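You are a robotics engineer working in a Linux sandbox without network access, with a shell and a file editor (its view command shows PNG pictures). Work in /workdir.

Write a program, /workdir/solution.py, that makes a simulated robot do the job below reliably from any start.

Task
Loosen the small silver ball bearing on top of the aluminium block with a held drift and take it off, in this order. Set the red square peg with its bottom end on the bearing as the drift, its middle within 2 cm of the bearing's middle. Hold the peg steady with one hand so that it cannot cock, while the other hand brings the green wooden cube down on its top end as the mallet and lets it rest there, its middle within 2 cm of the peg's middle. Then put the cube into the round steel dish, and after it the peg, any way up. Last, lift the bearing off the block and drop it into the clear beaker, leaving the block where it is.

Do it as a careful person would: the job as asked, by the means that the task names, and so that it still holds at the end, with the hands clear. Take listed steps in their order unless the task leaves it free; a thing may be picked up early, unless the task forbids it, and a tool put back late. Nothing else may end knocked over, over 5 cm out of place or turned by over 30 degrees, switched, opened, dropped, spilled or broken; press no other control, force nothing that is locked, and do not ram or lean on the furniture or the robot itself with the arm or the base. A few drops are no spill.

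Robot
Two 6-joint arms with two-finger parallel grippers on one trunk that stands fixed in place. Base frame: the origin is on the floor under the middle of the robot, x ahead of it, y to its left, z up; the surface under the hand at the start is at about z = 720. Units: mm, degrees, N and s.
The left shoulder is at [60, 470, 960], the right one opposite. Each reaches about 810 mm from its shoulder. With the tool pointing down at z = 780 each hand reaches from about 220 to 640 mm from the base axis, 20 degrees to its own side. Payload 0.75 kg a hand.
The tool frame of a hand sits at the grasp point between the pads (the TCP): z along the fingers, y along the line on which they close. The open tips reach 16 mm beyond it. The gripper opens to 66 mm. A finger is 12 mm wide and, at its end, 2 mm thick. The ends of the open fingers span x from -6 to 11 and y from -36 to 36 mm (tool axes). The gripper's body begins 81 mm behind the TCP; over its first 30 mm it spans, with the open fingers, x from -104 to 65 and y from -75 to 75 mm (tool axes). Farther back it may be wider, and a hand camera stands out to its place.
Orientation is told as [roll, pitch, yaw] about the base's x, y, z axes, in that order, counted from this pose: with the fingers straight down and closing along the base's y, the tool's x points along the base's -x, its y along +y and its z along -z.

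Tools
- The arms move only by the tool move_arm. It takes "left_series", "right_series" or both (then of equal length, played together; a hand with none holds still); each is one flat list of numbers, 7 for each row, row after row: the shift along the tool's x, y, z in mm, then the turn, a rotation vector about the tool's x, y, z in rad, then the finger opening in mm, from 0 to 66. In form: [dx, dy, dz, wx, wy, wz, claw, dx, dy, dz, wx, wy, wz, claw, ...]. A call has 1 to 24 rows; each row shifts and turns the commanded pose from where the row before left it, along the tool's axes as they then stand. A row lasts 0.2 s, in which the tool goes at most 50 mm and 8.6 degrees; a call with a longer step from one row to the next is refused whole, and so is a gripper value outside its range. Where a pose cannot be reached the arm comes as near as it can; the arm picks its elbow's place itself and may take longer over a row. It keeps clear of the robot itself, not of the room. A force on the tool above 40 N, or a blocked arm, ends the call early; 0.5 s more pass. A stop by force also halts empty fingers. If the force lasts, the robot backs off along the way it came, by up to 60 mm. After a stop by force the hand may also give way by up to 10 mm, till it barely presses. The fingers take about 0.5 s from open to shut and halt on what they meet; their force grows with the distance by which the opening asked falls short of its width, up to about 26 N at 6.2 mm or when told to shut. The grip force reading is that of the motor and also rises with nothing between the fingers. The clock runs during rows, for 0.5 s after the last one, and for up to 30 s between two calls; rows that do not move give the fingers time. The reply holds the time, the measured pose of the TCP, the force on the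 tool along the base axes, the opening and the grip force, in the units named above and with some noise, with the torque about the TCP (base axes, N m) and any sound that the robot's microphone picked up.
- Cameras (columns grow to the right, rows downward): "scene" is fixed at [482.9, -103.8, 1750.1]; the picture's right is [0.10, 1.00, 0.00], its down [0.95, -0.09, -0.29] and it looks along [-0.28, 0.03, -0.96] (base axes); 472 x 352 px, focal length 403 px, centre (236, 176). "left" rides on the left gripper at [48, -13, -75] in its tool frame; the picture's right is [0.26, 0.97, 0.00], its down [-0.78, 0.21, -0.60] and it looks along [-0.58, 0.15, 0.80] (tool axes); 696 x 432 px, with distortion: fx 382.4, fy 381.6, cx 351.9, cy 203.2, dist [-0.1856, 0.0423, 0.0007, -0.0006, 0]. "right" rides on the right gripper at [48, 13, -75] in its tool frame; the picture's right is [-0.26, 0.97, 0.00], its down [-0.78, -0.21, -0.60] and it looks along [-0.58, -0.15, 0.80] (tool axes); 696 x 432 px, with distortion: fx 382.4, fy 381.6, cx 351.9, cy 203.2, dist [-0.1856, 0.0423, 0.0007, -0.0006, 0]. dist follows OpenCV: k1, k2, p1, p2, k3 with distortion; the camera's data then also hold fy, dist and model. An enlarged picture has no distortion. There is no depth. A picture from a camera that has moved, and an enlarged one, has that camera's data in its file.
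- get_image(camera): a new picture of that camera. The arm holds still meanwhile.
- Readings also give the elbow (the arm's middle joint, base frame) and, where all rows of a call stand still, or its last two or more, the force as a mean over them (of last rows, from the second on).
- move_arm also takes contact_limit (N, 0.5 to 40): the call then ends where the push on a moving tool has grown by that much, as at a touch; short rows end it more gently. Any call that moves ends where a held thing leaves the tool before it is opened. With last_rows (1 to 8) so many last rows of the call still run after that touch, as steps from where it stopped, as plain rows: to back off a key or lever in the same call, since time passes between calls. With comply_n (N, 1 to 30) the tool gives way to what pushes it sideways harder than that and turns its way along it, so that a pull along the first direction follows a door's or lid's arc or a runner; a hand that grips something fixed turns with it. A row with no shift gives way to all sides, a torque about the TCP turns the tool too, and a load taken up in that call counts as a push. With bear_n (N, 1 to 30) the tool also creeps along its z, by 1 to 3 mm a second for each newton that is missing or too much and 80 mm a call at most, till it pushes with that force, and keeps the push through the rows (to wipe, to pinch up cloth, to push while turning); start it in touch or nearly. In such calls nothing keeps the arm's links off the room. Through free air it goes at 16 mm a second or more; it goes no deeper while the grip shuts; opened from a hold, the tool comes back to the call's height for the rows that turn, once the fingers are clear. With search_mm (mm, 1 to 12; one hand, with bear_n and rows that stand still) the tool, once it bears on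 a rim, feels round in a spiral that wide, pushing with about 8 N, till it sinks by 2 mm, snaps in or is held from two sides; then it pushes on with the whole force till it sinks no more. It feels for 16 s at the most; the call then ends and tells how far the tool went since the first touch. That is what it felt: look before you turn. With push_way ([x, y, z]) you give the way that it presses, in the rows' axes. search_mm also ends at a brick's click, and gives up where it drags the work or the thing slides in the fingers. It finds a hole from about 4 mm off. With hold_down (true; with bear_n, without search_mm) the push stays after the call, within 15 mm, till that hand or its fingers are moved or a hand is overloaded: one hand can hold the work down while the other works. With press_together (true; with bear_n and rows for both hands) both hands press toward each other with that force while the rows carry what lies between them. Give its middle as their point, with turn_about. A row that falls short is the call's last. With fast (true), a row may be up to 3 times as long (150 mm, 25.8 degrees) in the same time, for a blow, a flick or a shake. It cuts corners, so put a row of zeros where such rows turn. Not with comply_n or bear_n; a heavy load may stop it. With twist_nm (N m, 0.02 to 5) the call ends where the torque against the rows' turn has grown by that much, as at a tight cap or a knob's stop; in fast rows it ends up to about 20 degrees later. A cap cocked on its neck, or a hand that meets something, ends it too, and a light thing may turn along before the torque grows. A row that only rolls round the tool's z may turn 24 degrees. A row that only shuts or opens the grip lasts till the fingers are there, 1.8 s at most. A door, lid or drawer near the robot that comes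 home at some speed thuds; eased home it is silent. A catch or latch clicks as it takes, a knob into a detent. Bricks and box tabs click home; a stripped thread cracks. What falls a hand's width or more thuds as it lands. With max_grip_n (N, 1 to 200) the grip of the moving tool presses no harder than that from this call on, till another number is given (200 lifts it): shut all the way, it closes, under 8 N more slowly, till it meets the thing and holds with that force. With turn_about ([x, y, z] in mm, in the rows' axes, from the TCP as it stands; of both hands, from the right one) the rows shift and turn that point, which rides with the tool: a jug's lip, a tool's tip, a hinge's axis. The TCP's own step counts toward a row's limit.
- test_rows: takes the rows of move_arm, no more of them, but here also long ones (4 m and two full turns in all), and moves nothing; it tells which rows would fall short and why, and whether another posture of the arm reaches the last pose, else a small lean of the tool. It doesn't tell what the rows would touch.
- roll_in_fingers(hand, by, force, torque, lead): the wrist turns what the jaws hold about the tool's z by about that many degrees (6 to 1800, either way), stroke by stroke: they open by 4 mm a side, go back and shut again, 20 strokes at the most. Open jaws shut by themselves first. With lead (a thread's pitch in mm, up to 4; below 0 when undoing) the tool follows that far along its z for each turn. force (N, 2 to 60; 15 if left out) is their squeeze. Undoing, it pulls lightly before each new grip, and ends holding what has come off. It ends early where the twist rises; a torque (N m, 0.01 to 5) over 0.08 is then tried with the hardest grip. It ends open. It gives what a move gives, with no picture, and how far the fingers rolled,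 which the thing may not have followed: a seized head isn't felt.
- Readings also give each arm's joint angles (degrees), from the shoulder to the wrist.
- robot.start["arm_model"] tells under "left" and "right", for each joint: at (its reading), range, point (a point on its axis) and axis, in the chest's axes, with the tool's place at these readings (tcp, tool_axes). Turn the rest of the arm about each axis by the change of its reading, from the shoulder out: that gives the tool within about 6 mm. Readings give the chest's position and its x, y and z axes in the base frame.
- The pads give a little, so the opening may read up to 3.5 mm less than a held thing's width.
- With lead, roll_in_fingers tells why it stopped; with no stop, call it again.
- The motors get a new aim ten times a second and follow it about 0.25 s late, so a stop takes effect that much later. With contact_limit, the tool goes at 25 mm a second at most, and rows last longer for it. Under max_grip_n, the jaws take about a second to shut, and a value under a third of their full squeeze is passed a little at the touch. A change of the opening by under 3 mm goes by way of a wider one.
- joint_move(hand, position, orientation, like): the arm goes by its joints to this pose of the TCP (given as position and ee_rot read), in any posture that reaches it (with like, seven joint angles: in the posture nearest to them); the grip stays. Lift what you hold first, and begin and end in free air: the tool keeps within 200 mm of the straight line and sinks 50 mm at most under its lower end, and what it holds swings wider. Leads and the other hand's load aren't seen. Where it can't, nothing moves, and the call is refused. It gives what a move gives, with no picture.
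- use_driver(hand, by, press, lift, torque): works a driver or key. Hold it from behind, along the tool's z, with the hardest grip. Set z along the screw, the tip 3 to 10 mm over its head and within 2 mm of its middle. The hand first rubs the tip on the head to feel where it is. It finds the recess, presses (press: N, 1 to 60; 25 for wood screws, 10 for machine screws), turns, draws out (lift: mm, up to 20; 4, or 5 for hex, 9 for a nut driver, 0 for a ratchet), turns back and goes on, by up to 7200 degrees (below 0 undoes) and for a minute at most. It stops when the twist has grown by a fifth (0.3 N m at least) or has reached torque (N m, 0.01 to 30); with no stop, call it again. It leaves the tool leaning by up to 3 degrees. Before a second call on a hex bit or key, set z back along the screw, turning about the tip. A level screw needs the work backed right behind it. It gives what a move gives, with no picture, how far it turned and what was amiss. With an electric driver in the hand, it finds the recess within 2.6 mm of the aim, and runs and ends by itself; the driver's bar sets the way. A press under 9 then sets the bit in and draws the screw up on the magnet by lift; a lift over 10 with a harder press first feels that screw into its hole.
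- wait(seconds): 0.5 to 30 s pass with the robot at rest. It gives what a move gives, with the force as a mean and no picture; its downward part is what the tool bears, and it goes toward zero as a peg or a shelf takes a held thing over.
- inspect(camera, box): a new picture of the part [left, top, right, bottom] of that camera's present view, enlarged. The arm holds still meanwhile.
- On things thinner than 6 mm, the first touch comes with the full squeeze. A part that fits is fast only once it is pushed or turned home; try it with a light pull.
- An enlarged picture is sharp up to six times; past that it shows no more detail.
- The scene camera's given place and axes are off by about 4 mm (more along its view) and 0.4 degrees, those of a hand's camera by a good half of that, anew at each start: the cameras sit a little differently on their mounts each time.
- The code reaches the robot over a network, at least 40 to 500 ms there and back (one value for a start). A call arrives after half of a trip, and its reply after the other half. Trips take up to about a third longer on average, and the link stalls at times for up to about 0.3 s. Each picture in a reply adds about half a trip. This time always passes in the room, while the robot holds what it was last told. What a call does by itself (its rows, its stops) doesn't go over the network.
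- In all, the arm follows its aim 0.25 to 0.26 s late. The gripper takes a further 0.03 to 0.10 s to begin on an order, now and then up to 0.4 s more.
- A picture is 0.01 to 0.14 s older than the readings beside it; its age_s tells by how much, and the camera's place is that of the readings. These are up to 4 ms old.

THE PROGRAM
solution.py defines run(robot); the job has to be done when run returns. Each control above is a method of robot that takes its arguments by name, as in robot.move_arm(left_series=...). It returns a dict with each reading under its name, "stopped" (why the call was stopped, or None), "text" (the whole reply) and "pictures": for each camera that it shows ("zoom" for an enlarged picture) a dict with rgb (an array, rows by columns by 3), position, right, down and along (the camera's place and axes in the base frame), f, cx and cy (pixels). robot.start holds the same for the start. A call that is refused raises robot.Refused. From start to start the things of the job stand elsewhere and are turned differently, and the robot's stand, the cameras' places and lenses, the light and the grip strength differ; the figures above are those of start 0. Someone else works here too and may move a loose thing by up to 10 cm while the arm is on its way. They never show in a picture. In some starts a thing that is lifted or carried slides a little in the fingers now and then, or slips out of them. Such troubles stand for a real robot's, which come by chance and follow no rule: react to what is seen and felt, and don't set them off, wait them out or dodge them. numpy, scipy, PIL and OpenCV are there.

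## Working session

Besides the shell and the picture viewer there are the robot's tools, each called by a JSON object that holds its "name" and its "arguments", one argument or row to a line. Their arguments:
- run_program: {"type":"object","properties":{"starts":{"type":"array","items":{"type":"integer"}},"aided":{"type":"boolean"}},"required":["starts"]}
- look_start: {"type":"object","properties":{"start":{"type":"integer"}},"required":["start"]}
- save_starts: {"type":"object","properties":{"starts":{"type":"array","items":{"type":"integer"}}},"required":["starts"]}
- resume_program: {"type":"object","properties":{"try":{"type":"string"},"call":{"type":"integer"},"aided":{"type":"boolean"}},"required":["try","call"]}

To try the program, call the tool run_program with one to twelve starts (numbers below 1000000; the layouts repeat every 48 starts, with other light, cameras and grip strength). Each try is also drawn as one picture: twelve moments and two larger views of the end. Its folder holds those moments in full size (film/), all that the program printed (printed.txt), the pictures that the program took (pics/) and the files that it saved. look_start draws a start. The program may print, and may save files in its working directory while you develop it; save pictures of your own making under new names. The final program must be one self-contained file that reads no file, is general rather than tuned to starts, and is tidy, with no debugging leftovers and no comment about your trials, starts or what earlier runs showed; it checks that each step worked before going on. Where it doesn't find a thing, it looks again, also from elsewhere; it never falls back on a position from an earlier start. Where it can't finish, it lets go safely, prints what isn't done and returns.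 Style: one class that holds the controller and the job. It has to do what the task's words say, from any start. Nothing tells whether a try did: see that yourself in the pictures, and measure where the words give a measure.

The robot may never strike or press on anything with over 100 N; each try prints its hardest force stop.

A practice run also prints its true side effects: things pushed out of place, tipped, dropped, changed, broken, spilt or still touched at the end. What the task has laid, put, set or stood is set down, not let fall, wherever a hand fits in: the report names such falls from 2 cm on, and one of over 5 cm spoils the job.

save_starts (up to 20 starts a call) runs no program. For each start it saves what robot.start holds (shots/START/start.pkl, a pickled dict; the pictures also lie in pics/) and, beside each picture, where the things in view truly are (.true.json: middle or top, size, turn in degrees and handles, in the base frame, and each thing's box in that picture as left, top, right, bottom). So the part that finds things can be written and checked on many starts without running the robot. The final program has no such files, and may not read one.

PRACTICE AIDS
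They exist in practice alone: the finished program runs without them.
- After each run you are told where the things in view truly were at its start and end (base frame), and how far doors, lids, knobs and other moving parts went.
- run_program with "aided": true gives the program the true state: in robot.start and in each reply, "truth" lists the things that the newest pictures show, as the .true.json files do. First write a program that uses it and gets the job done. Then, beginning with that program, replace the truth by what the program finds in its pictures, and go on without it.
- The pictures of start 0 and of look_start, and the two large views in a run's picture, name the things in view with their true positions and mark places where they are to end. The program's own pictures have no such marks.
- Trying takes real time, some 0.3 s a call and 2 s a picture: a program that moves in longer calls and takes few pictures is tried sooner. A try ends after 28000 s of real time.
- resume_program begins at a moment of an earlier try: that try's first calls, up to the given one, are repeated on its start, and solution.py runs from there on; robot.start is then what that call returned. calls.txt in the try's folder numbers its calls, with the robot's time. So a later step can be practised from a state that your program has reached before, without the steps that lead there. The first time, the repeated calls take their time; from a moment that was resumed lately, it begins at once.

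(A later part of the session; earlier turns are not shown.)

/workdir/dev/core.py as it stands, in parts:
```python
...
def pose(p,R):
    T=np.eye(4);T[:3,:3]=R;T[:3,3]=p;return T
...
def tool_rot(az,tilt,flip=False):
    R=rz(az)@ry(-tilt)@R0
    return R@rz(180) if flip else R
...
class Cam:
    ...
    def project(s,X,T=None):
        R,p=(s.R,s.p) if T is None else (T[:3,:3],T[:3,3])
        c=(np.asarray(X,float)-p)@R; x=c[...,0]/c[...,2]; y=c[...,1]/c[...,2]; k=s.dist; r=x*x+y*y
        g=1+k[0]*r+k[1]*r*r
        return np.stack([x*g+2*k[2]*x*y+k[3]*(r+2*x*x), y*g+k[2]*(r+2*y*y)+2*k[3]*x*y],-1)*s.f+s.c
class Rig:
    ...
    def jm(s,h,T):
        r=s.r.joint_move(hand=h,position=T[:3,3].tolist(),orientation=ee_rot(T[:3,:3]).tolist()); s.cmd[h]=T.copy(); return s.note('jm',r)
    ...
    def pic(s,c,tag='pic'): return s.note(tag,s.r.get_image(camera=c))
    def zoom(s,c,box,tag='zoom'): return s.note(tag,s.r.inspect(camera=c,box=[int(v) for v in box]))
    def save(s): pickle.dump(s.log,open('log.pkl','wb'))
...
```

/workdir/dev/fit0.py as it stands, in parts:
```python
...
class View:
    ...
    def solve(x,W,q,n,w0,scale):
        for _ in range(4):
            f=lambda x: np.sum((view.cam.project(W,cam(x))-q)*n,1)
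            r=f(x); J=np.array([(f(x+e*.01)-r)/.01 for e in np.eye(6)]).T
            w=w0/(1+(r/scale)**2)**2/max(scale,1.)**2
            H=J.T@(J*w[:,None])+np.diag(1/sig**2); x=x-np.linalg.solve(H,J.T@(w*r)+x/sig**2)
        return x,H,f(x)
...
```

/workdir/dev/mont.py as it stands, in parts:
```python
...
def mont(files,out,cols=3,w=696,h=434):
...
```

View /workdir/start0/pics/000_scene.png

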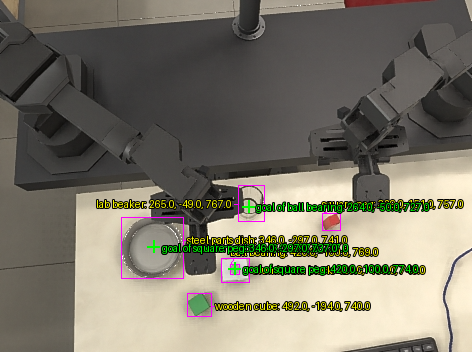

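```bash
cd /workdir; cat dev/collect1.py; cat dev/mont.py; cat shots/0/pics/000_scene.true.json | head -c 3500; echo; ls -la runs/*/ | head -60; cat dev/tab.py
```

```text
import sys; sys.path.insert(0,'/workdir/dev')
from core import *
def ok(h,T):
    q=ik(h,T)
    return q is not None and (q>LIM[:,0]+6).all() and (q<LIM[:,1]-6).all() and q[4]>15 and q[2]>30
def run(robot):
    g=Rig(robot); rng=np.random.default_rng(int(robot.start['left_position'][0]*10))
    park={'right':pose([330,-520,1050],tool_rot(0,0)),'left':pose([330,520,1050],tool_rot(0,0))}
    for h in park: g.jm(h,park[h])
    r=g.pic('scene'); sc=Cam(r['pictures']['scene']); tr={t['name']:t for t in robot.start['truth']+r['truth']}; print([t['name'] for t in r['truth']],[t['name'] for t in robot.start['truth']])
    for n in ['square peg','wooden cube','aluminium block','steel parts dish','lab beaker']:
        u=sc.project(tr[n]['centre']); w=50 if 'dish' in n else 39
        u=np.clip(u,[w,w*.75],[472-w,352-w*.75])
        g.zoom('scene',[u[0]-w,u[1]-w*.74,u[0]+w,u[1]+w*.74],n)
    for h in('left','right'):
        names=['aluminium block']*6+(['square peg','lab beaker'] if h=='left' else ['wooden cube','steel parts dish'])*2
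        Tc=inv(read_pose(robot.start,h))@pose(Cam(robot.start['pictures'][h]).p,Cam(robot.start['pictures'][h]).R)
        for k,n in enumerate(names):
            c=np.array(tr[n]['centre']); d=c-shoulder(h); rad=np.degrees(np.arctan2(d[1],d[0]))
            for _ in range(2000):
                R=tool_rot(rad+rng.uniform(-45,45),rng.uniform(0,55))
                pc=Tc[:3,:3]@(np.array([0,-.3,1])*rng.uniform(170,300))+Tc[:3,3]
                T=pose(c-R@pc,R)
                if ok(h,T) and 855<T[2,3] and T[0,3]>260 and (T@[0,0,-200,1])[0]>230: break
            else: continue
            up=pose(g.cmd[h][:3,3]+[0,0,40],g.cmd[h][:3,:3])
            if ok(h,up): g.line(h,up)
            g.jline(h,T); g.note('w',robot.wait(seconds=0.5)); g.pic(h,n)
            if k in (0,3):
                for d in ([0,0,20],[15,0,0],[-15,0,0],[0,15,0],[0,-15,0],[0,0,-20]):
                    T2=pose(g.cmd[h][:3,3]+d,R)
                    if ok(h,T2): g.line(h,T2); g.note('w',robot.wait(seconds=0.5)); g.pic(h,n)
        g.line(h,pose(g.cmd[h][:3,3]+[0,0,30],g.cmd[h][:3,:3])); g.jline(h,park[h])
    g.save()
import sys
from PIL import Image, ImageDraw
def mont(files,out,cols=3,w=696,h=434):
    rows=(len(files)+cols-1)//cols
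    W=Image.new('RGB',(w*cols,h*rows))
    for i,f in enumerate(files):
        im=Image.open(f) if isinstance(f,str) else Image.fromarray(f)
        k=min(w/im.width,h/im.height); im=im.resize((int(im.width*k),int(im.height*k)),Image.LANCZOS)
        if isinstance(f,str): ImageDraw.Draw(im).text((3,3),'/'.join(f.split('/')[-3::2]),fill=(255,255,0))
        W.paste(im,(w*(i%cols),h*(i//cols)))
    W.save(out)
if __name__=='__main__':
    cols=int(sys.argv[1]); k=float(sys.argv[2])
    mont(sys.argv[3:],'/workdir/dev/m.png',cols,int(696*k),int(434*k))
{"time_s": 0.0, "things": [{"name": "square peg", "centre": [329.0, 151.0, 757.0], "size": [24.0, 24.0, 75.0], "yaw": -165.0, "tilt": 0, "foot_top_z": [720.0, 795.0], "box": [322, 213, 340, 230]}, {"name": "ball bearing", "centre": [420.0, -100.0, 769.0], "size": [22.0, 22.0, 7.0], "yaw": -90.0, "tilt": 0, "foot_top_z": [766.0, 773.0], "box": [230, 264, 239, 274]}, {"name": "wooden cube", "centre": [492.0, -194.0, 740.0], "size": [40.0, 40.0, 40.0], "yaw": -63.0, "tilt": 0, "foot_top_z": [720.0, 760.0], "box": [187, 293, 211, 316]}, {"name": "steel parts dish", "centre": [346.0, -297.0, 741.0], "size": [150.0, 146.0, 42.0], "yaw": -156.0, "tilt": 0, "foot_top_z": [720.0, 762.0], "box": [121, 217, 183, 278]}, {"name": "lab beaker", "centre": [265.0, -49.0, 767.0], "size": [75.0, 71.0, 95.0], "yaw": -141.0, "tilt": 0, "foot_top_z": [720.0, 815.0], "box": [238, 185, 264, 221]}, {"name": "aluminium block", "centre": [420.0, -100.0, 743.0], "size": [62.0, 50.0, 46.0], "yaw": -90.0, "tilt": 0, "foot_top_z": [720.0, 766.0], "box": [221, 258, 249, 282]}]}
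runs/004_start0/:
total 840
drwxr-xr-x  2 agent agent   4096 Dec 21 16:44 .
drwxr-xr-x 16 agent agent   4096 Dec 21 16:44 ..
-rw-r--r--  1 agent agent    185 Jan  1  1970 calls.txt
-rw-r--r--  1 agent agent 834518 Jan  1  1970 film.png
-rw-r--r--  1 agent agent   4873 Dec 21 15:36 printed.txt
-rw-r--r--  1 agent agent   1477 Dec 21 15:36 solution.py

runs/005_start0/:
total 9648
drwxr-xr-x  2 agent agent    4096 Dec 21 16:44 .
drwxr-xr-x 16 agent agent    4096 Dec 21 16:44 ..
-rw-r--r--  1 agent agent     484 Jan  1  1970 calls.txt
-rw-r--r--  1 agent agent  792422 Jan  1  1970 film.png
-rw-r--r--  1 agent agent 9061215 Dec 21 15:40 log.pkl
-rw-r--r--  1 agent agent     670 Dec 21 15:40 printed.txt
-rw-r--r--  1 agent agent     793 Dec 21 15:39 solution.py

runs/006_start0/:
total 724
drwxr-xr-x  2 agent agent   4096 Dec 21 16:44 .
drwxr-xr-x 16 agent agent   4096 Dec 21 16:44 ..
-rw-r--r--  1 agent agent     88 Jan  1  1970 calls.txt
-rw-r--r--  1 agent agent 720071 Jan  1  1970 film.png
-rw-r--r--  1 agent agent    404 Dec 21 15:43 printed.txt
-rw-r--r--  1 agent agent   2049 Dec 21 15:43 solution.py

runs/006_start1/:
total 796
drwxr-xr-x  2 agent agent   4096 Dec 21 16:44 .
drwxr-xr-x 16 agent agent   4096 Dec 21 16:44 ..
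-rw-r--r--  1 agent agent     88 Jan  1  1970 calls.txt
-rw-r--r--  1 agent agent 791229 Jan  1  1970 film.png
-rw-r--r--  1 agent agent    404 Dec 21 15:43 printed.txt
-rw-r--r--  1 agent agent   2049 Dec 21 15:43 solution.py

runs/006_start2/:
total 860
drwxr-xr-x  2 agent agent   4096 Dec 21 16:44 .
drwxr-xr-x 16 agent agent   4096 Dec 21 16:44 ..
-rw-r--r--  1 agent agent     88 Jan  1  1970 calls.txt
-rw-r--r--  1 agent agent 859169 Jan  1  1970 film.png
-rw-r--r--  1 agent agent    404 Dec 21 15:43 printed.txt
-rw-r--r--  1 agent agent   2049 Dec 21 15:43 solution.py

runs/007_start0/:
total 1088
drwxr-xr-x  2 agent agent    4096 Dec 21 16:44 .
drwxr-xr-x 16 agent agent    4096 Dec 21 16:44 ..
-rw-r--r--  1 agent agent    3125 Jan  1  1970 calls.txt
-rw-r--r--  1 agent agent 1090617 Jan  1  1970 film.png
-rw-r--r--  1 agent agent     211 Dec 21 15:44 printed.txt
-rw-r--r--  1 agent agent    2152 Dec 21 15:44 solution.py

runs/008_start1/:
total 1156
drwxr-xr-x  2 agent agent    4096 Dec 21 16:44 .
drwxr-xr-x 16 agent agent    4096 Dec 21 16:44 ..
-rw-r--r--  1 agent agent    3276 Jan  1  1970 calls.txt
import json,pickle,numpy as np
for s in range(40,60):
    T={}
    for c in ['scene','left','right']:
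        for t in json.load(open(f'shots/{s}/pics/000_{c}.true.json'))['things']:
            T.setdefault(t['name'],t)
    d=pickle.load(open(f'shots/{s}/start.pkl','rb'))
    o=f'{s:2d} '
    for n in ['square peg','wooden cube','aluminium block','ball bearing','steel parts dish','lab beaker']:
        t=T.get(n)
        o+= (f"{n.split()[-1]}({t['centre'][0]:.0f},{t['centre'][1]:.0f},y{t['yaw']:.0f},{'x'.join(str(int(v)) for v in t['size'])}) " if t else n+' -- ')
    o+=str([n for n in T if n not in ['square peg','wooden cube','aluminium block','ball bearing','steel parts dish','lab beaker']])
    print(o)
for s in range(0,60,4):
    d=pickle.load(open(f'shots/{s}/start.pkl','rb'))
    print(s,d['left_position'],d['right_position'],d['chest position'],d['scene']['position'],d['scene']['along'],d['scene']['f'],d['left']['f'],d['left']['dist'])
```

```bash
cd /workdir; cat > dev/collect3.py <<'E'
import sys; sys.path.insert(0,'/workdir/dev')
from core import *
def run(robot):
    g=Rig(robot)
    park={'right':pose([330,-470,1050],tool_rot(0,0)),'left':pose([330,470,1050],tool_rot(0,0))}
    for h in park: g.jm(h,park[h])
    r=g.pic('scene'); sc=Cam(r['pictures']['scene']); tr={t['name']:t for t in robot.start['truth']+r['truth']}
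    for n in ['square peg','wooden cube','aluminium block','steel parts dish','lab beaker']:
        if n not in tr: n='ball bearing'
        u=sc.project(tr[n]['centre']); w=56 if 'dish' in n else 39
        u=np.clip(u,[w,w*.75],[472-w,352-w*.75])
        g.zoom('scene',[u[0]-w,u[1]-w*.74,u[0]+w,u[1]+w*.74],n)
    g.pic('left'); g.pic('right')
    g.save()
E
cp dev/collect3.py solution.py
```

```text
(no output)
```

{"name": "run_program", "arguments": {
  "starts": [96,97,98,99,100,101],
  "aided": true
}}

```text
start 96: the program ran to its end; ended at 7 s after 10 calls; force stops 0; side effects: none; picture: runs/010_start96/film.png
truly, at the start (base frame, mm): square peg middle [329.0, 151.0, 757.0], turned -165.0 degrees; ball bearing middle [420.0, -100.0, 769.0], turned -90.0 degrees; wooden cube middle [492.0, -194.0, 740.0], turned -63.0 degrees; steel parts dish middle [346.0, -297.0, 741.0], turned -156.0 degrees; lab beaker middle [265.0, -49.0, 767.0], turned -141.0 degrees; aluminium block middle [420.0, -100.0, 743.0], turned -90.0 degrees; computer mouse middle [720.0, -190.0, 739.0], turned -98.0 degrees
truly, at the end (base frame, mm): square peg middle [329.0, 151.0, 757.0], turned -165.0 degrees; ball bearing middle [420.0, -100.0, 769.0], turned -90.0 degrees; wooden cube middle [492.0, -194.0, 740.0], turned -63.0 degrees; steel parts dish middle [346.0, -297.0, 741.0], turned -156.0 degrees; lab beaker middle [265.0, -49.0, 767.0], turned -141.0 degrees; log book middle [458.0, 760.0, 1060.0], turned -88.0 degrees; computer tower middle [460.0, 762.0, 888.0], turned -90.0 degrees; video lead middle [616.0, 408.0, 755.0]

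start 97: the program ran to its end; ended at 7 s after 10 calls; force stops 0; side effects: none; picture: runs/010_start97/film.png
truly, at the start (base frame, mm): square peg middle [529.0, 158.0, 757.0], turned -50.0 degrees; ball bearing middle [470.0, 0.0, 769.0], turned -90.0 degrees; wooden cube middle [573.0, -292.0, 740.0], turned 77.0 degrees; steel parts dish middle [308.0, -146.0, 741.0], turned -101.0 degrees; lab beaker middle [349.0, 30.0, 767.0], turned -145.0 degrees; aluminium block middle [470.0, 0.0, 743.0], turned -90.0 degrees
truly, at the end (base frame, mm): square peg middle [529.0, 158.0, 757.0], turned -50.0 degrees; ball bearing middle [470.0, 0.0, 769.0], turned -90.0 degrees; wooden cube middle [573.0, -292.0, 740.0], turned 77.0 degrees; steel parts dish middle [308.0, -146.0, 741.0], turned -101.0 degrees; lab beaker middle [349.0, 30.0, 767.0], turned -145.0 degrees; video lead middle [666.0, 508.0, 755.0]

start 98: the program ran to its end; ended at 5 s after 10 calls; force stops 0; side effects: none; picture: runs/010_start98/film.png
truly, at the start (base frame, mm): square peg middle [363.0, 132.0, 757.0], turned 96.0 degrees; ball bearing middle [420.0, -50.0, 769.0], turned -90.0 degrees; wooden cube middle [484.0, -209.0, 740.0], turned -62.0 degrees; steel parts dish middle [276.0, -253.0, 741.0], turned -17.0 degrees; lab beaker middle [246.0, 59.0, 767.0], turned -18.0 degrees; aluminium block middle [420.0, -50.0, 743.0], turned -90.0 degrees
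truly, at the end (base frame, mm): square peg middle [363.0, 132.0, 757.0], turned 96.0 degrees; ball bearing middle [420.0, -50.0, 769.0], turned -90.0 degrees; wooden cube middle [484.0, -209.0, 740.0], turned -62.0 degrees; steel parts dish middle [276.0, -253.0, 741.0], turned -17.0 degrees; lab beaker middle [246.0, 59.0, 767.0], turned -18.0 degrees; video lead middle [616.0, 458.0, 755.0]; computer tower middle [460.0, 812.0, 888.0], turned -90.0 degrees

start 99: the program ran to its end; ended at 9 s after 10 calls; force stops 0; side effects: none; picture: runs/010_start99/film.png
truly, at the start (base frame, mm): square peg middle [394.0, -60.0, 757.0], turned -44.0 degrees; ball bearing middle [470.0, -100.0, 769.0], turned -90.0 degrees; wooden cube middle [500.0, -338.0, 740.0], turned -133.0 degrees; steel parts dish middle [353.0, -372.0, 741.0], turned 140.0 degrees; lab beaker middle [288.0, -47.0, 767.0], turned -69.0 degrees; aluminium block middle [470.0, -100.0, 743.0], turned -90.0 degrees
truly, at the end (base frame, mm): square peg middle [394.0, -60.0, 757.0], turned -44.0 degrees; ball bearing middle [470.0, -100.0, 769.0], turned -90.0 degrees; wooden cube middle [500.0, -338.0, 740.0], turned -133.0 degrees; steel parts dish middle [353.0, -372.0, 741.0], turned 140.0 degrees; lab beaker middle [288.0, -47.0, 767.0], turned -69.0 degrees; log book middle [508.0, 760.0, 1060.0], turned -88.0 degrees; computer tower middle [510.0, 762.0, 888.0], turned -90.0 degrees; video lead middle [666.0, 408.0, 755.0]

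start 100: the program ran to its end; ended at 7 s after 10 calls; force stops 0; side effects: none; picture: runs/010_start100/film.png
truly, at the start (base frame, mm): square peg middle [466.0, 81.0, 757.0], turned -43.0 degrees; ball bearing middle [420.0, -50.0, 769.0], turned -90.0 degrees; wooden cube middle [474.0, -332.0, 740.0], turned -23.0 degrees; steel parts dish middle [296.0, -232.0, 741.0], turned -105.0 degrees; lab beaker middle [283.0, 204.0, 767.0], turned -114.0 degrees; aluminium block middle [420.0, -50.0, 743.0], turned -90.0 degrees; keyboard middle [700.0, 190.0, 733.0], turned -87.0 degrees; video lead middle [616.0, 457.0, 755.0]
truly, at the end (base frame, mm): square peg middle [466.0, 81.0, 757.0], turned -43.0 degrees; ball bearing middle [420.0, -50.0, 769.0], turned -90.0 degrees; wooden cube middle [474.0, -332.0, 740.0], turned -23.0 degrees; steel parts dish middle [296.0, -232.0, 741.0], turned -105.0 degrees; lab beaker middle [283.0, 204.0, 767.0], turned -114.0 degrees; video lead middle [616.0, 457.0, 755.0]; computer tower middle [460.0, 812.0, 888.0], turned -90.0 degrees

start 101: the program ran to its end; ended at 9 s after 10 calls; force stops 0; side effects: none; picture: runs/010_start101/film.png
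truly, at the start (base frame, mm): square peg middle [310.0, 21.0, 757.0], turned -155.0 degrees; ball bearing middle [420.0, -50.0, 769.0], turned -90.0 degrees; wooden cube middle [401.0, -190.0, 740.0], turned 82.0 degrees; steel parts dish middle [271.0, -101.0, 741.0], turned 3.0 degrees; lab beaker middle [410.0, 180.0, 767.0], turned -134.0 degrees; aluminium block middle [420.0, -50.0, 743.0], turned -90.0 degrees
truly, at the end (base frame, mm): square peg middle [310.0, 21.0, 757.0], turned -155.0 degrees; ball bearing middle [420.0, -50.0, 769.0], turned -90.0 degrees; wooden cube middle [401.0, -190.0, 740.0], turned 82.0 degrees; steel parts dish middle [271.0, -101.0, 741.0], turned 3.0 degrees; lab beaker middle [410.0, 180.0, 767.0], turned -134.0 degrees; video lead middle [616.0, 457.0, 755.0]; computer tower middle [460.0, 812.0, 888.0], turned -90.0 degrees
```

{"name": "run_program", "arguments": {
  "starts": [102,104,106,109,112,115,119,123,127,131,136,141],
  "aided": true
}}

```text
start 102: the program ran to its end; ended at 5 s after 10 calls; force stops 0; side effects: none; picture: runs/011_start102/film.png
truly, at the start (base frame, mm): square peg middle [463.0, 65.0, 757.0], turned 77.0 degrees; ball bearing middle [420.0, 0.0, 769.0], turned -90.0 degrees; wooden cube middle [435.0, -226.0, 740.0], turned 140.0 degrees; steel parts dish middle [286.0, -146.0, 741.0], turned -146.0 degrees; lab beaker middle [342.0, 237.0, 767.0], turned -155.0 degrees; aluminium block middle [420.0, 0.0, 743.0], turned -90.0 degrees
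truly, at the end (base frame, mm): square peg middle [463.0, 65.0, 757.0], turned 77.0 degrees; ball bearing middle [420.0, 0.0, 769.0], turned -90.0 degrees; wooden cube middle [435.0, -226.0, 740.0], turned 140.0 degrees; steel parts dish middle [286.0, -146.0, 741.0], turned -146.0 degrees; lab beaker middle [342.0, 237.0, 767.0], turned -155.0 degrees; video lead middle [616.0, 508.0, 755.0]

start 104: the program ran to its end; ended at 7 s after 10 calls; force stops 0; side effects: none; picture: runs/011_start104/film.png
truly, at the start (base frame, mm): square peg middle [417.0, 28.0, 757.0], turned -51.0 degrees; ball bearing middle [370.0, -50.0, 769.0], turned -90.0 degrees; wooden cube middle [499.0, -169.0, 740.0], turned -87.0 degrees; steel parts dish middle [286.0, -264.0, 741.0], turned 94.0 degrees; lab beaker middle [391.0, 145.0, 767.0], turned -63.0 degrees; aluminium block middle [370.0, -50.0, 743.0], turned -90.0 degrees; computer mouse middle [670.0, -140.0, 739.0], turned -98.0 degrees; keyboard middle [650.0, 190.0, 733.0], turned -87.0 degrees
truly, at the end (base frame, mm): square peg middle [417.0, 28.0, 757.0], turned -51.0 degrees; ball bearing middle [370.0, -50.0, 769.0], turned -90.0 degrees; wooden cube middle [499.0, -169.0, 740.0], turned -87.0 degrees; steel parts dish middle [286.0, -264.0, 741.0], turned 94.0 degrees; lab beaker middle [391.0, 145.0, 767.0], turned -63.0 degrees; video lead middle [566.0, 458.0, 755.0]; computer tower middle [410.0, 812.0, 888.0], turned -90.0 degrees

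start 106: the program ran to its end; ended at 5 s after 10 calls; force stops 0; side effects: none; picture: runs/011_start106/film.png
truly, at the start (base frame, mm): square peg middle [513.0, 36.0, 757.0], turned 16.0 degrees; ball bearing middle [470.0, -50.0, 769.0], turned -90.0 degrees; wooden cube middle [484.0, -297.0, 740.0], turned 59.0 degrees; steel parts dish middle [308.0, -103.0, 741.0], turned -113.0 degrees; lab beaker middle [276.0, 154.0, 767.0], turned -65.0 degrees; aluminium block middle [470.0, -50.0, 743.0], turned -90.0 degrees
truly, at the end (base frame, mm): square peg middle [513.0, 36.0, 757.0], turned 16.0 degrees; ball bearing middle [470.0, -50.0, 769.0], turned -90.0 degrees; wooden cube middle [484.0, -297.0, 740.0], turned 59.0 degrees; steel parts dish middle [308.0, -103.0, 741.0], turned -113.0 degrees; lab beaker middle [276.0, 154.0, 767.0], turned -65.0 degrees; computer tower middle [510.0, 812.0, 888.0], turned -90.0 degrees; video lead middle [666.0, 457.0, 755.0]

start 109: the program ran to its end; ended at 5 s after 10 calls; force stops 0; side effects: none; picture: runs/011_start109/film.png
truly, at the start (base frame, mm): square peg middle [454.0, 120.0, 757.0], turned 125.0 degrees; ball bearing middle [470.0, 0.0, 769.0], turned -90.0 degrees; wooden cube middle [493.0, -191.0, 740.0], turned -124.0 degrees; steel parts dish middle [304.0, -217.0, 741.0], turned 133.0 degrees; lab beaker middle [310.0, 131.0, 767.0], turned 165.0 degrees; aluminium block middle [470.0, 0.0, 743.0], turned -90.0 degrees
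truly, at the end (base frame, mm): square peg middle [454.0, 120.0, 757.0], turned 125.0 degrees; ball bearing middle [470.0, 0.0, 769.0], turned -90.0 degrees; wooden cube middle [493.0, -191.0, 740.0], turned -124.0 degrees; steel parts dish middle [304.0, -217.0, 741.0], turned 133.0 degrees; lab beaker middle [310.0, 131.0, 767.0], turned 165.0 degrees; video lead middle [666.0, 507.0, 755.0]

start 112: the program ran to its end; ended at 6 s after 10 calls; force stops 0; side effects: none; picture: runs/011_start112/film.png
truly, at the start (base frame, mm): square peg middle [461.0, 189.0, 757.0], turned -127.0 degrees; ball bearing middle [420.0, 0.0, 769.0], turned -90.0 degrees; wooden cube middle [342.0, -149.0, 740.0], turned 157.0 degrees; steel parts dish middle [271.0, -278.0, 741.0], turned 90.0 degrees; lab beaker middle [318.0, 202.0, 767.0], turned -101.0 degrees; aluminium block middle [420.0, 0.0, 743.0], turned -90.0 degrees
truly, at the end (base frame, mm): square peg middle [461.0, 189.0, 757.0], turned -127.0 degrees; ball bearing middle [420.0, 0.0, 769.0], turned -90.0 degrees; wooden cube middle [342.0, -149.0, 740.0], turned 157.0 degrees; steel parts dish middle [271.0, -278.0, 741.0], turned 90.0 degrees; lab beaker middle [318.0, 202.0, 767.0], turned -101.0 degrees; video lead middle [616.0, 508.0, 755.0]

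start 115: the program ran to its end; ended at 5 s after 10 calls; force stops 0; side effects: none; picture: runs/011_start115/film.png
truly, at the start (base frame, mm): square peg middle [474.0, 14.0, 757.0], turned 106.0 degrees; ball bearing middle [420.0, -100.0, 769.0], turned -90.0 degrees; wooden cube middle [418.0, -362.0, 740.0], turned 119.0 degrees; steel parts dish middle [329.0, -225.0, 741.0], turned -91.0 degrees; lab beaker middle [268.0, -61.0, 767.0], turned -77.0 degrees; aluminium block middle [420.0, -100.0, 743.0], turned -90.0 degrees
truly, at the end (base frame, mm): square peg middle [474.0, 14.0, 757.0], turned 106.0 degrees; ball bearing middle [420.0, -100.0, 769.0], turned -90.0 degrees; wooden cube middle [418.0, -362.0, 740.0], turned 119.0 degrees; steel parts dish middle [329.0, -225.0, 741.0], turned -91.0 degrees; lab beaker middle [268.0, -61.0, 767.0], turned -77.0 degrees; computer tower middle [460.0, 762.0, 888.0], turned -90.0 degrees; video lead middle [616.0, 408.0, 755.0]

start 119: the program ran to its end; ended at 9 s after 10 calls; force stops 0; side effects: none; picture: runs/011_start119/film.png
truly, at the start (base frame, mm): square peg middle [323.0, -30.0, 757.0], turned 44.0 degrees; ball bearing middle [370.0, -100.0, 769.0], turned -90.0 degrees; wooden cube middle [498.0, -216.0, 740.0], turned -64.0 degrees; steel parts dish middle [278.0, -241.0, 741.0], turned 12.0 degrees; lab beaker middle [252.0, 149.0, 767.0], turned -122.0 degrees; aluminium block middle [370.0, -100.0, 743.0], turned -90.0 degrees
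truly, at the end (base frame, mm): square peg middle [323.0, -30.0, 757.0], turned 44.0 degrees; ball bearing middle [370.0, -100.0, 769.0], turned -90.0 degrees; wooden cube middle [498.0, -216.0, 740.0], turned -64.0 degrees; steel parts dish middle [278.0, -241.0, 741.0], turned 12.0 degrees; lab beaker middle [252.0, 149.0, 767.0], turned -122.0 degrees; computer tower middle [410.0, 762.0, 888.0], turned -90.0 degrees; video lead middle [566.0, 407.0, 755.0]

start 123: the program ran to its end; ended at 5 s after 10 calls; force stops 0; side effects: none; picture: runs/011_start123/film.png
truly, at the start (base frame, mm): square peg middle [548.0, 49.0, 757.0], turned -133.0 degrees; ball bearing middle [420.0, -100.0, 769.0], turned -90.0 degrees; wooden cube middle [459.0, -356.0, 740.0], turned -135.0 degrees; steel parts dish middle [312.0, -237.0, 741.0], turned -11.0 degrees; lab beaker middle [330.0, 49.0, 767.0], turned -133.0 degrees; aluminium block middle [420.0, -100.0, 743.0], turned -90.0 degrees
truly, at the end (base frame, mm): square peg middle [548.0, 49.0, 757.0], turned -133.0 degrees; ball bearing middle [420.0, -100.0, 769.0], turned -90.0 degrees; wooden cube middle [459.0, -356.0, 740.0], turned -135.0 degrees; steel parts dish middle [312.0, -237.0, 741.0], turned -11.0 degrees; lab beaker middle [330.0, 49.0, 767.0], turned -133.0 degrees; log book middle [458.0, 760.0, 1060.0], turned -88.0 degrees; computer tower middle [460.0, 762.0, 888.0], turned -90.0 degrees; video lead middle [616.0, 408.0, 755.0]

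start 127: the program ran to its end; ended at 6 s after 10 calls; force stops 0; side effects: none; picture: runs/011_start127/film.png
truly, at the start (base frame, mm): square peg middle [526.0, 50.0, 757.0], turned -62.0 degrees; ball bearing middle [420.0, -50.0, 769.0], turned -90.0 degrees; wooden cube middle [543.0, -253.0, 740.0], turned -111.0 degrees; steel parts dish middle [278.0, -203.0, 741.0], turned 41.0 degrees; lab beaker middle [252.0, 64.0, 767.0], turned -73.0 degrees; aluminium block middle [420.0, -50.0, 743.0], turned -90.0 degrees
truly, at the end (base frame, mm): square peg middle [526.0, 50.0, 757.0], turned -62.0 degrees; ball bearing middle [420.0, -50.0, 769.0], turned -90.0 degrees; wooden cube middle [543.0, -253.0, 740.0], turned -111.0 degrees; steel parts dish middle [278.0, -203.0, 741.0], turned 41.0 degrees; lab beaker middle [252.0, 64.0, 767.0], turned -73.0 degrees; video lead middle [616.0, 458.0, 755.0]; computer tower middle [460.0, 812.0, 888.0], turned -90.0 degrees

start 131: the program ran to its end; ended at 5 s after 10 calls; force stops 0; side effects: none; picture: runs/011_start131/film.png
truly, at the start (base frame, mm): square peg middle [478.0, 18.0, 757.0], turned 31.0 degrees; ball bearing middle [470.0, -100.0, 769.0], turned -90.0 degrees; wooden cube middle [556.0, -130.0, 740.0], turned 141.0 degrees; steel parts dish middle [294.0, -234.0, 741.0], turned -10.0 degrees; lab beaker middle [302.0, 164.0, 767.0], turned -61.0 degrees; aluminium block middle [470.0, -100.0, 743.0], turned -90.0 degrees
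truly, at the end (base frame, mm): square peg middle [478.0, 18.0, 757.0], turned 31.0 degrees; ball bearing middle [470.0, -100.0, 769.0], turned -90.0 degrees; wooden cube middle [556.0, -130.0, 740.0], turned 141.0 degrees; steel parts dish middle [294.0, -234.0, 741.0], turned -10.0 degrees; lab beaker middle [302.0, 164.0, 767.0], turned -61.0 degrees; log book middle [508.0, 760.0, 1060.0], turned -88.0 degrees; computer tower middle [510.0, 762.0, 888.0], turned -90.0 degrees; video lead middle [666.0, 408.0, 755.0]

start 136: the program ran to its end; ended at 8 s after 10 calls; force stops 0; side effects: none; picture: runs/011_start136/film.png
truly, at the start (base frame, mm): square peg middle [436.0, 259.0, 757.0], turned 139.0 degrees; ball bearing middle [470.0, 0.0, 769.0], turned -90.0 degrees; wooden cube middle [508.0, -307.0, 740.0], turned -11.0 degrees; steel parts dish middle [309.0, -127.0, 741.0], turned 49.0 degrees; lab beaker middle [323.0, 42.0, 767.0], turned 102.0 degrees; aluminium block middle [470.0, 0.0, 743.0], turned -90.0 degrees
truly, at the end (base frame, mm): square peg middle [436.0, 259.0, 757.0], turned 139.0 degrees; ball bearing middle [470.0, 0.0, 769.0], turned -90.0 degrees; wooden cube middle [508.0, -307.0, 740.0], turned -11.0 degrees; steel parts dish middle [309.0, -127.0, 741.0], turned 49.0 degrees; lab beaker middle [323.0, 42.0, 767.0], turned 102.0 degrees; video lead middle [666.0, 508.0, 755.0]

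start 141: the program ran to its end; ended at 4 s after 10 calls; force stops 0; side effects: none; picture: runs/011_start141/film.png
truly, at the start (base frame, mm): square peg middle [335.0, 37.0, 757.0], turned -7.0 degrees; ball bearing middle [420.0, -50.0, 769.0], turned -90.0 degrees; wooden cube middle [477.0, -150.0, 740.0], turned -24.0 degrees; steel parts dish middle [317.0, -251.0, 741.0], turned -15.0 degrees; lab beaker middle [341.0, 166.0, 767.0], turned 131.0 degrees; aluminium block middle [420.0, -50.0, 743.0], turned -90.0 degrees
truly, at the end (base frame, mm): square peg middle [335.0, 37.0, 757.0], turned -7.0 degrees; ball bearing middle [420.0, -50.0, 769.0], turned -90.0 degrees; wooden cube middle [477.0, -150.0, 740.0], turned -24.0 degrees; steel parts dish middle [317.0, -251.0, 741.0], turned -15.0 degrees; lab beaker middle [341.0, 166.0, 767.0], turned 131.0 degrees; video lead middle [616.0, 457.0, 755.0]; computer tower middle [460.0, 812.0, 888.0], turned -90.0 degrees
```

```bash
cd /workdir; ls runs/010_start96 runs/010_start96/pics; python3 - <<'E'
import sys,glob,pickle; sys.path.insert(0,'dev')
from mont import mont
ims=[]
for f in sorted(glob.glob('runs/01[01]_start*/log.pkl'))[:16]:
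    L=pickle.load(open(f,'rb')); ims.append(L[2]['reply']['pictures']['scene']['rgb'])
mont(ims,'dev/m.png',4,472,352)
E
```

```text
runs/010_start96:
calls.txt
film
film.png
log.pkl
pics
printed.txt
solution.py

runs/010_start96/pics:
000_left.json
000_left.png
000_right.json
000_right.png
000_scene.json
000_scene.png
003_scene.json
003_scene.png
004_zoom.json
004_zoom.png
005_zoom.json
005_zoom.png
006_zoom.json
006_zoom.png
007_zoom.json
007_zoom.png
008_zoom.json
008_zoom.png
009_left.json
009_left.png
010_right.json
010_right.png
```

View /workdir/dev/m.png

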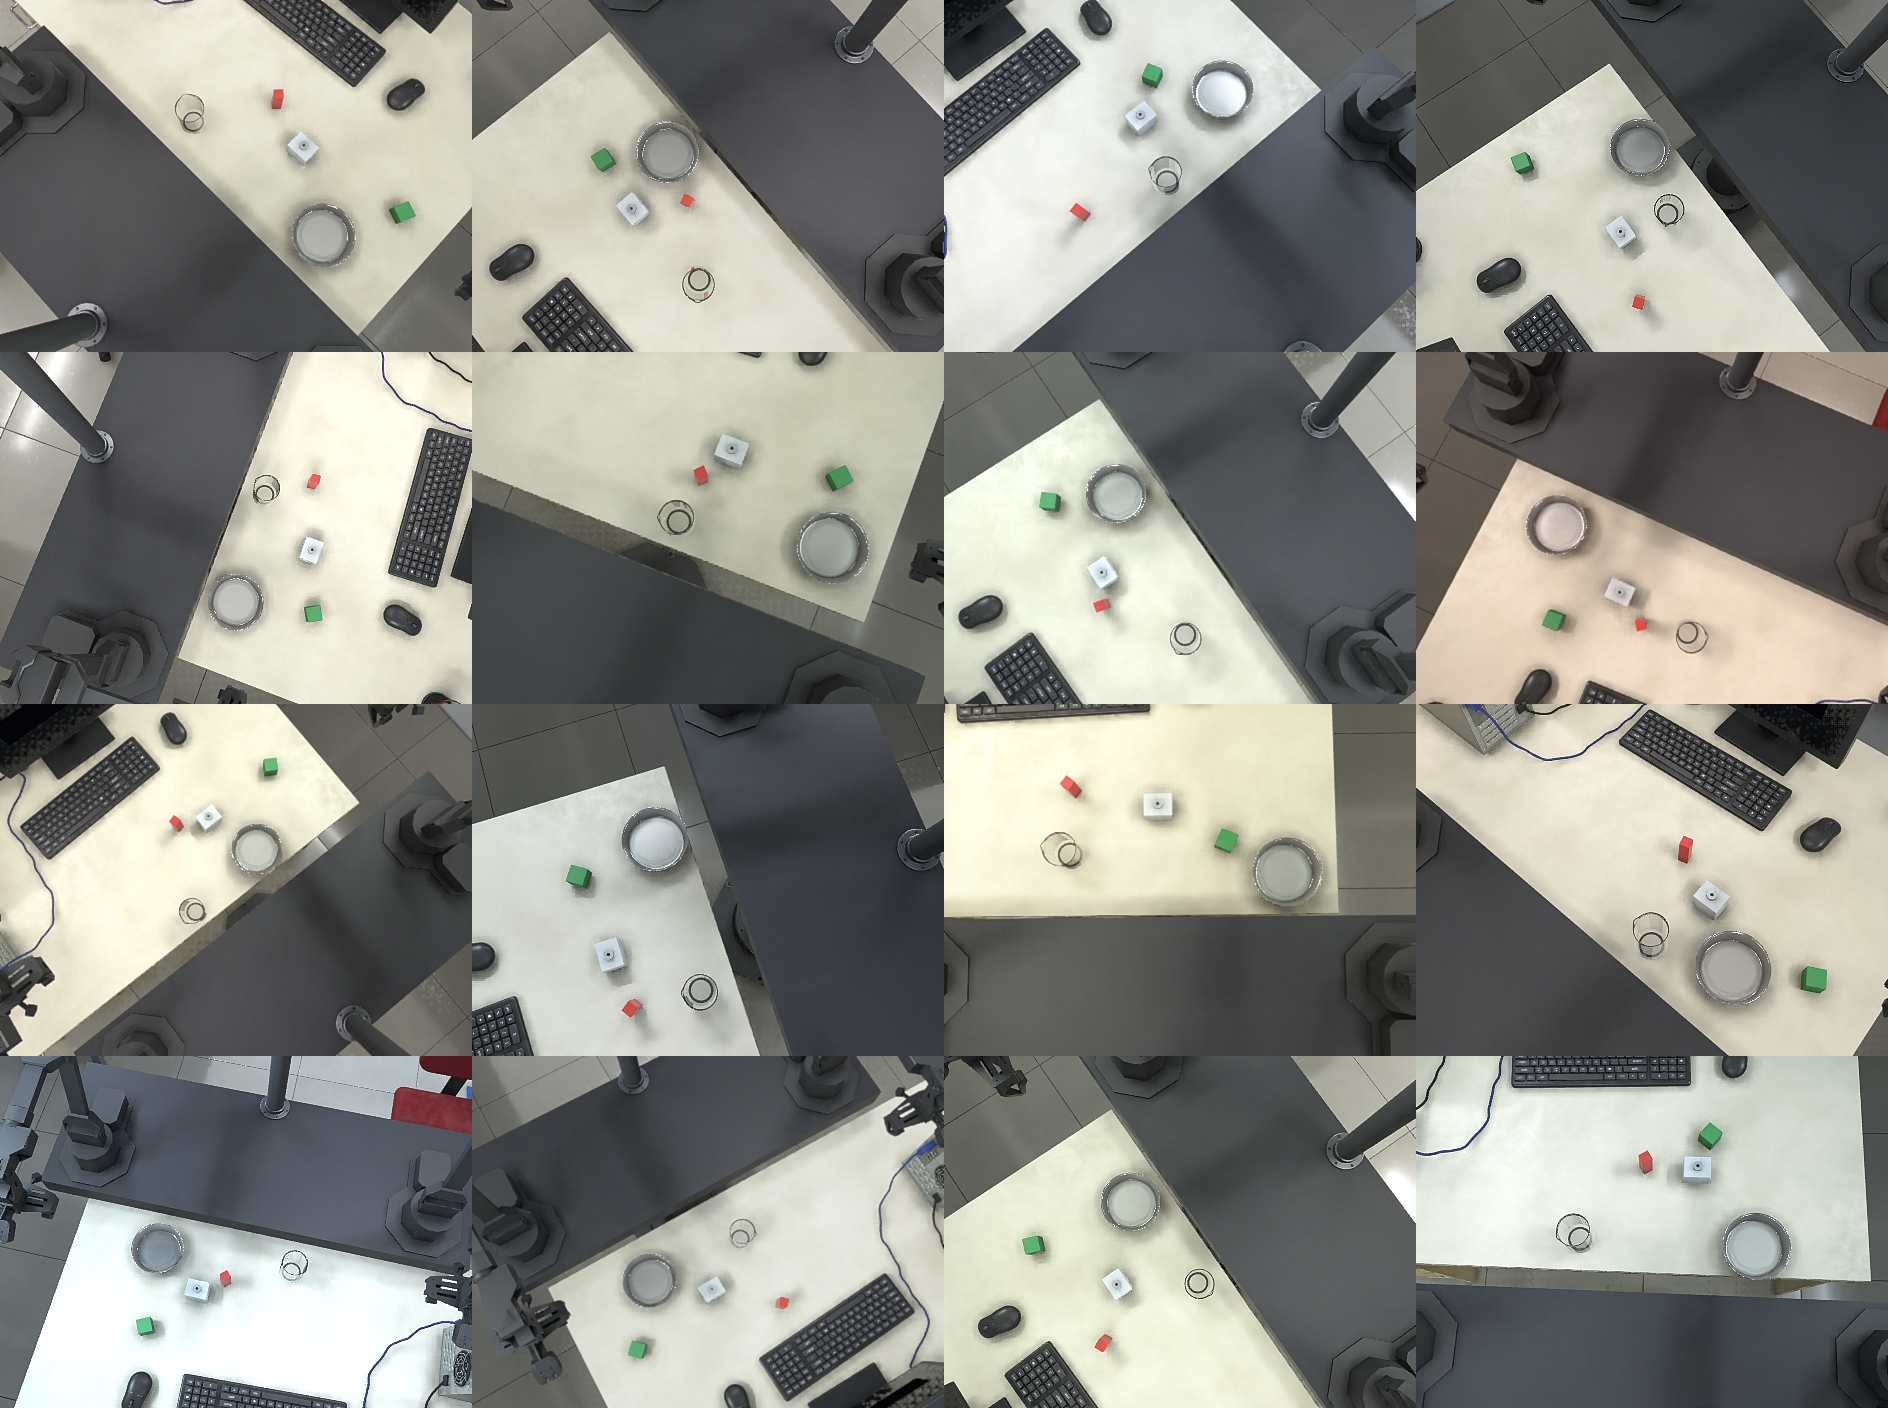

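```bash
cd /workdir; python3 - <<'E'
import sys,glob,pickle; sys.path.insert(0,'dev')
from core import *
from mont import mont
fs=sorted(glob.glob('runs/01[01]_start*/log.pkl')); Ls=[pickle.load(open(f,'rb')) for f in fs]
C=[Cam(L[2]['reply']['pictures']['scene']) for L in Ls]
px={0:(86,325),1:(381,46),3:(427,65),4:(98,94),6:(375,67),7:(322,31),8:(353,319),9:(445,145),12:(274,51),13:(161,25),14:(398,93)}
A=0;b=0
def ray(c,u): d=c.R@np.r_[(np.array(u)-c.c)/c.f,1]; return d/np.linalg.norm(d)
for i,u in px.items():
    d=ray(C[i],u); M=np.eye(3)-np.outer(d,d); A=A+M; b=b+M@C[i].p
X=np.linalg.solve(A,b); print(X)
ims=[]
for i in(0,2,5,7,10,12):
    im=cv2.resize(C[i].rgb,None,fx=1.4,fy=1.4); im=(255*(im/255)**.7).astype(np.uint8)
    for x,col in((160,(255,0,0)),(180,(0,255,0))):
        for u in C[i].project(np.c_[np.full(20,x),np.linspace(-600,600,20),np.full(20,X[2])]): cv2.circle(im,tuple((u*1.4).astype(int).tolist()),2,col,-1)
    ims.append(im)
mont(ims,'dev/m0.png',3,660,492)
ims=[L[k]['reply']['pictures']['zoom']['rgb'] for L in Ls[::3] for k in range(3,8)]
mont(ims,'dev/m.png',5,330,246)
E
```

```text
[-208.48685255   -3.24324716  832.33163407]
```

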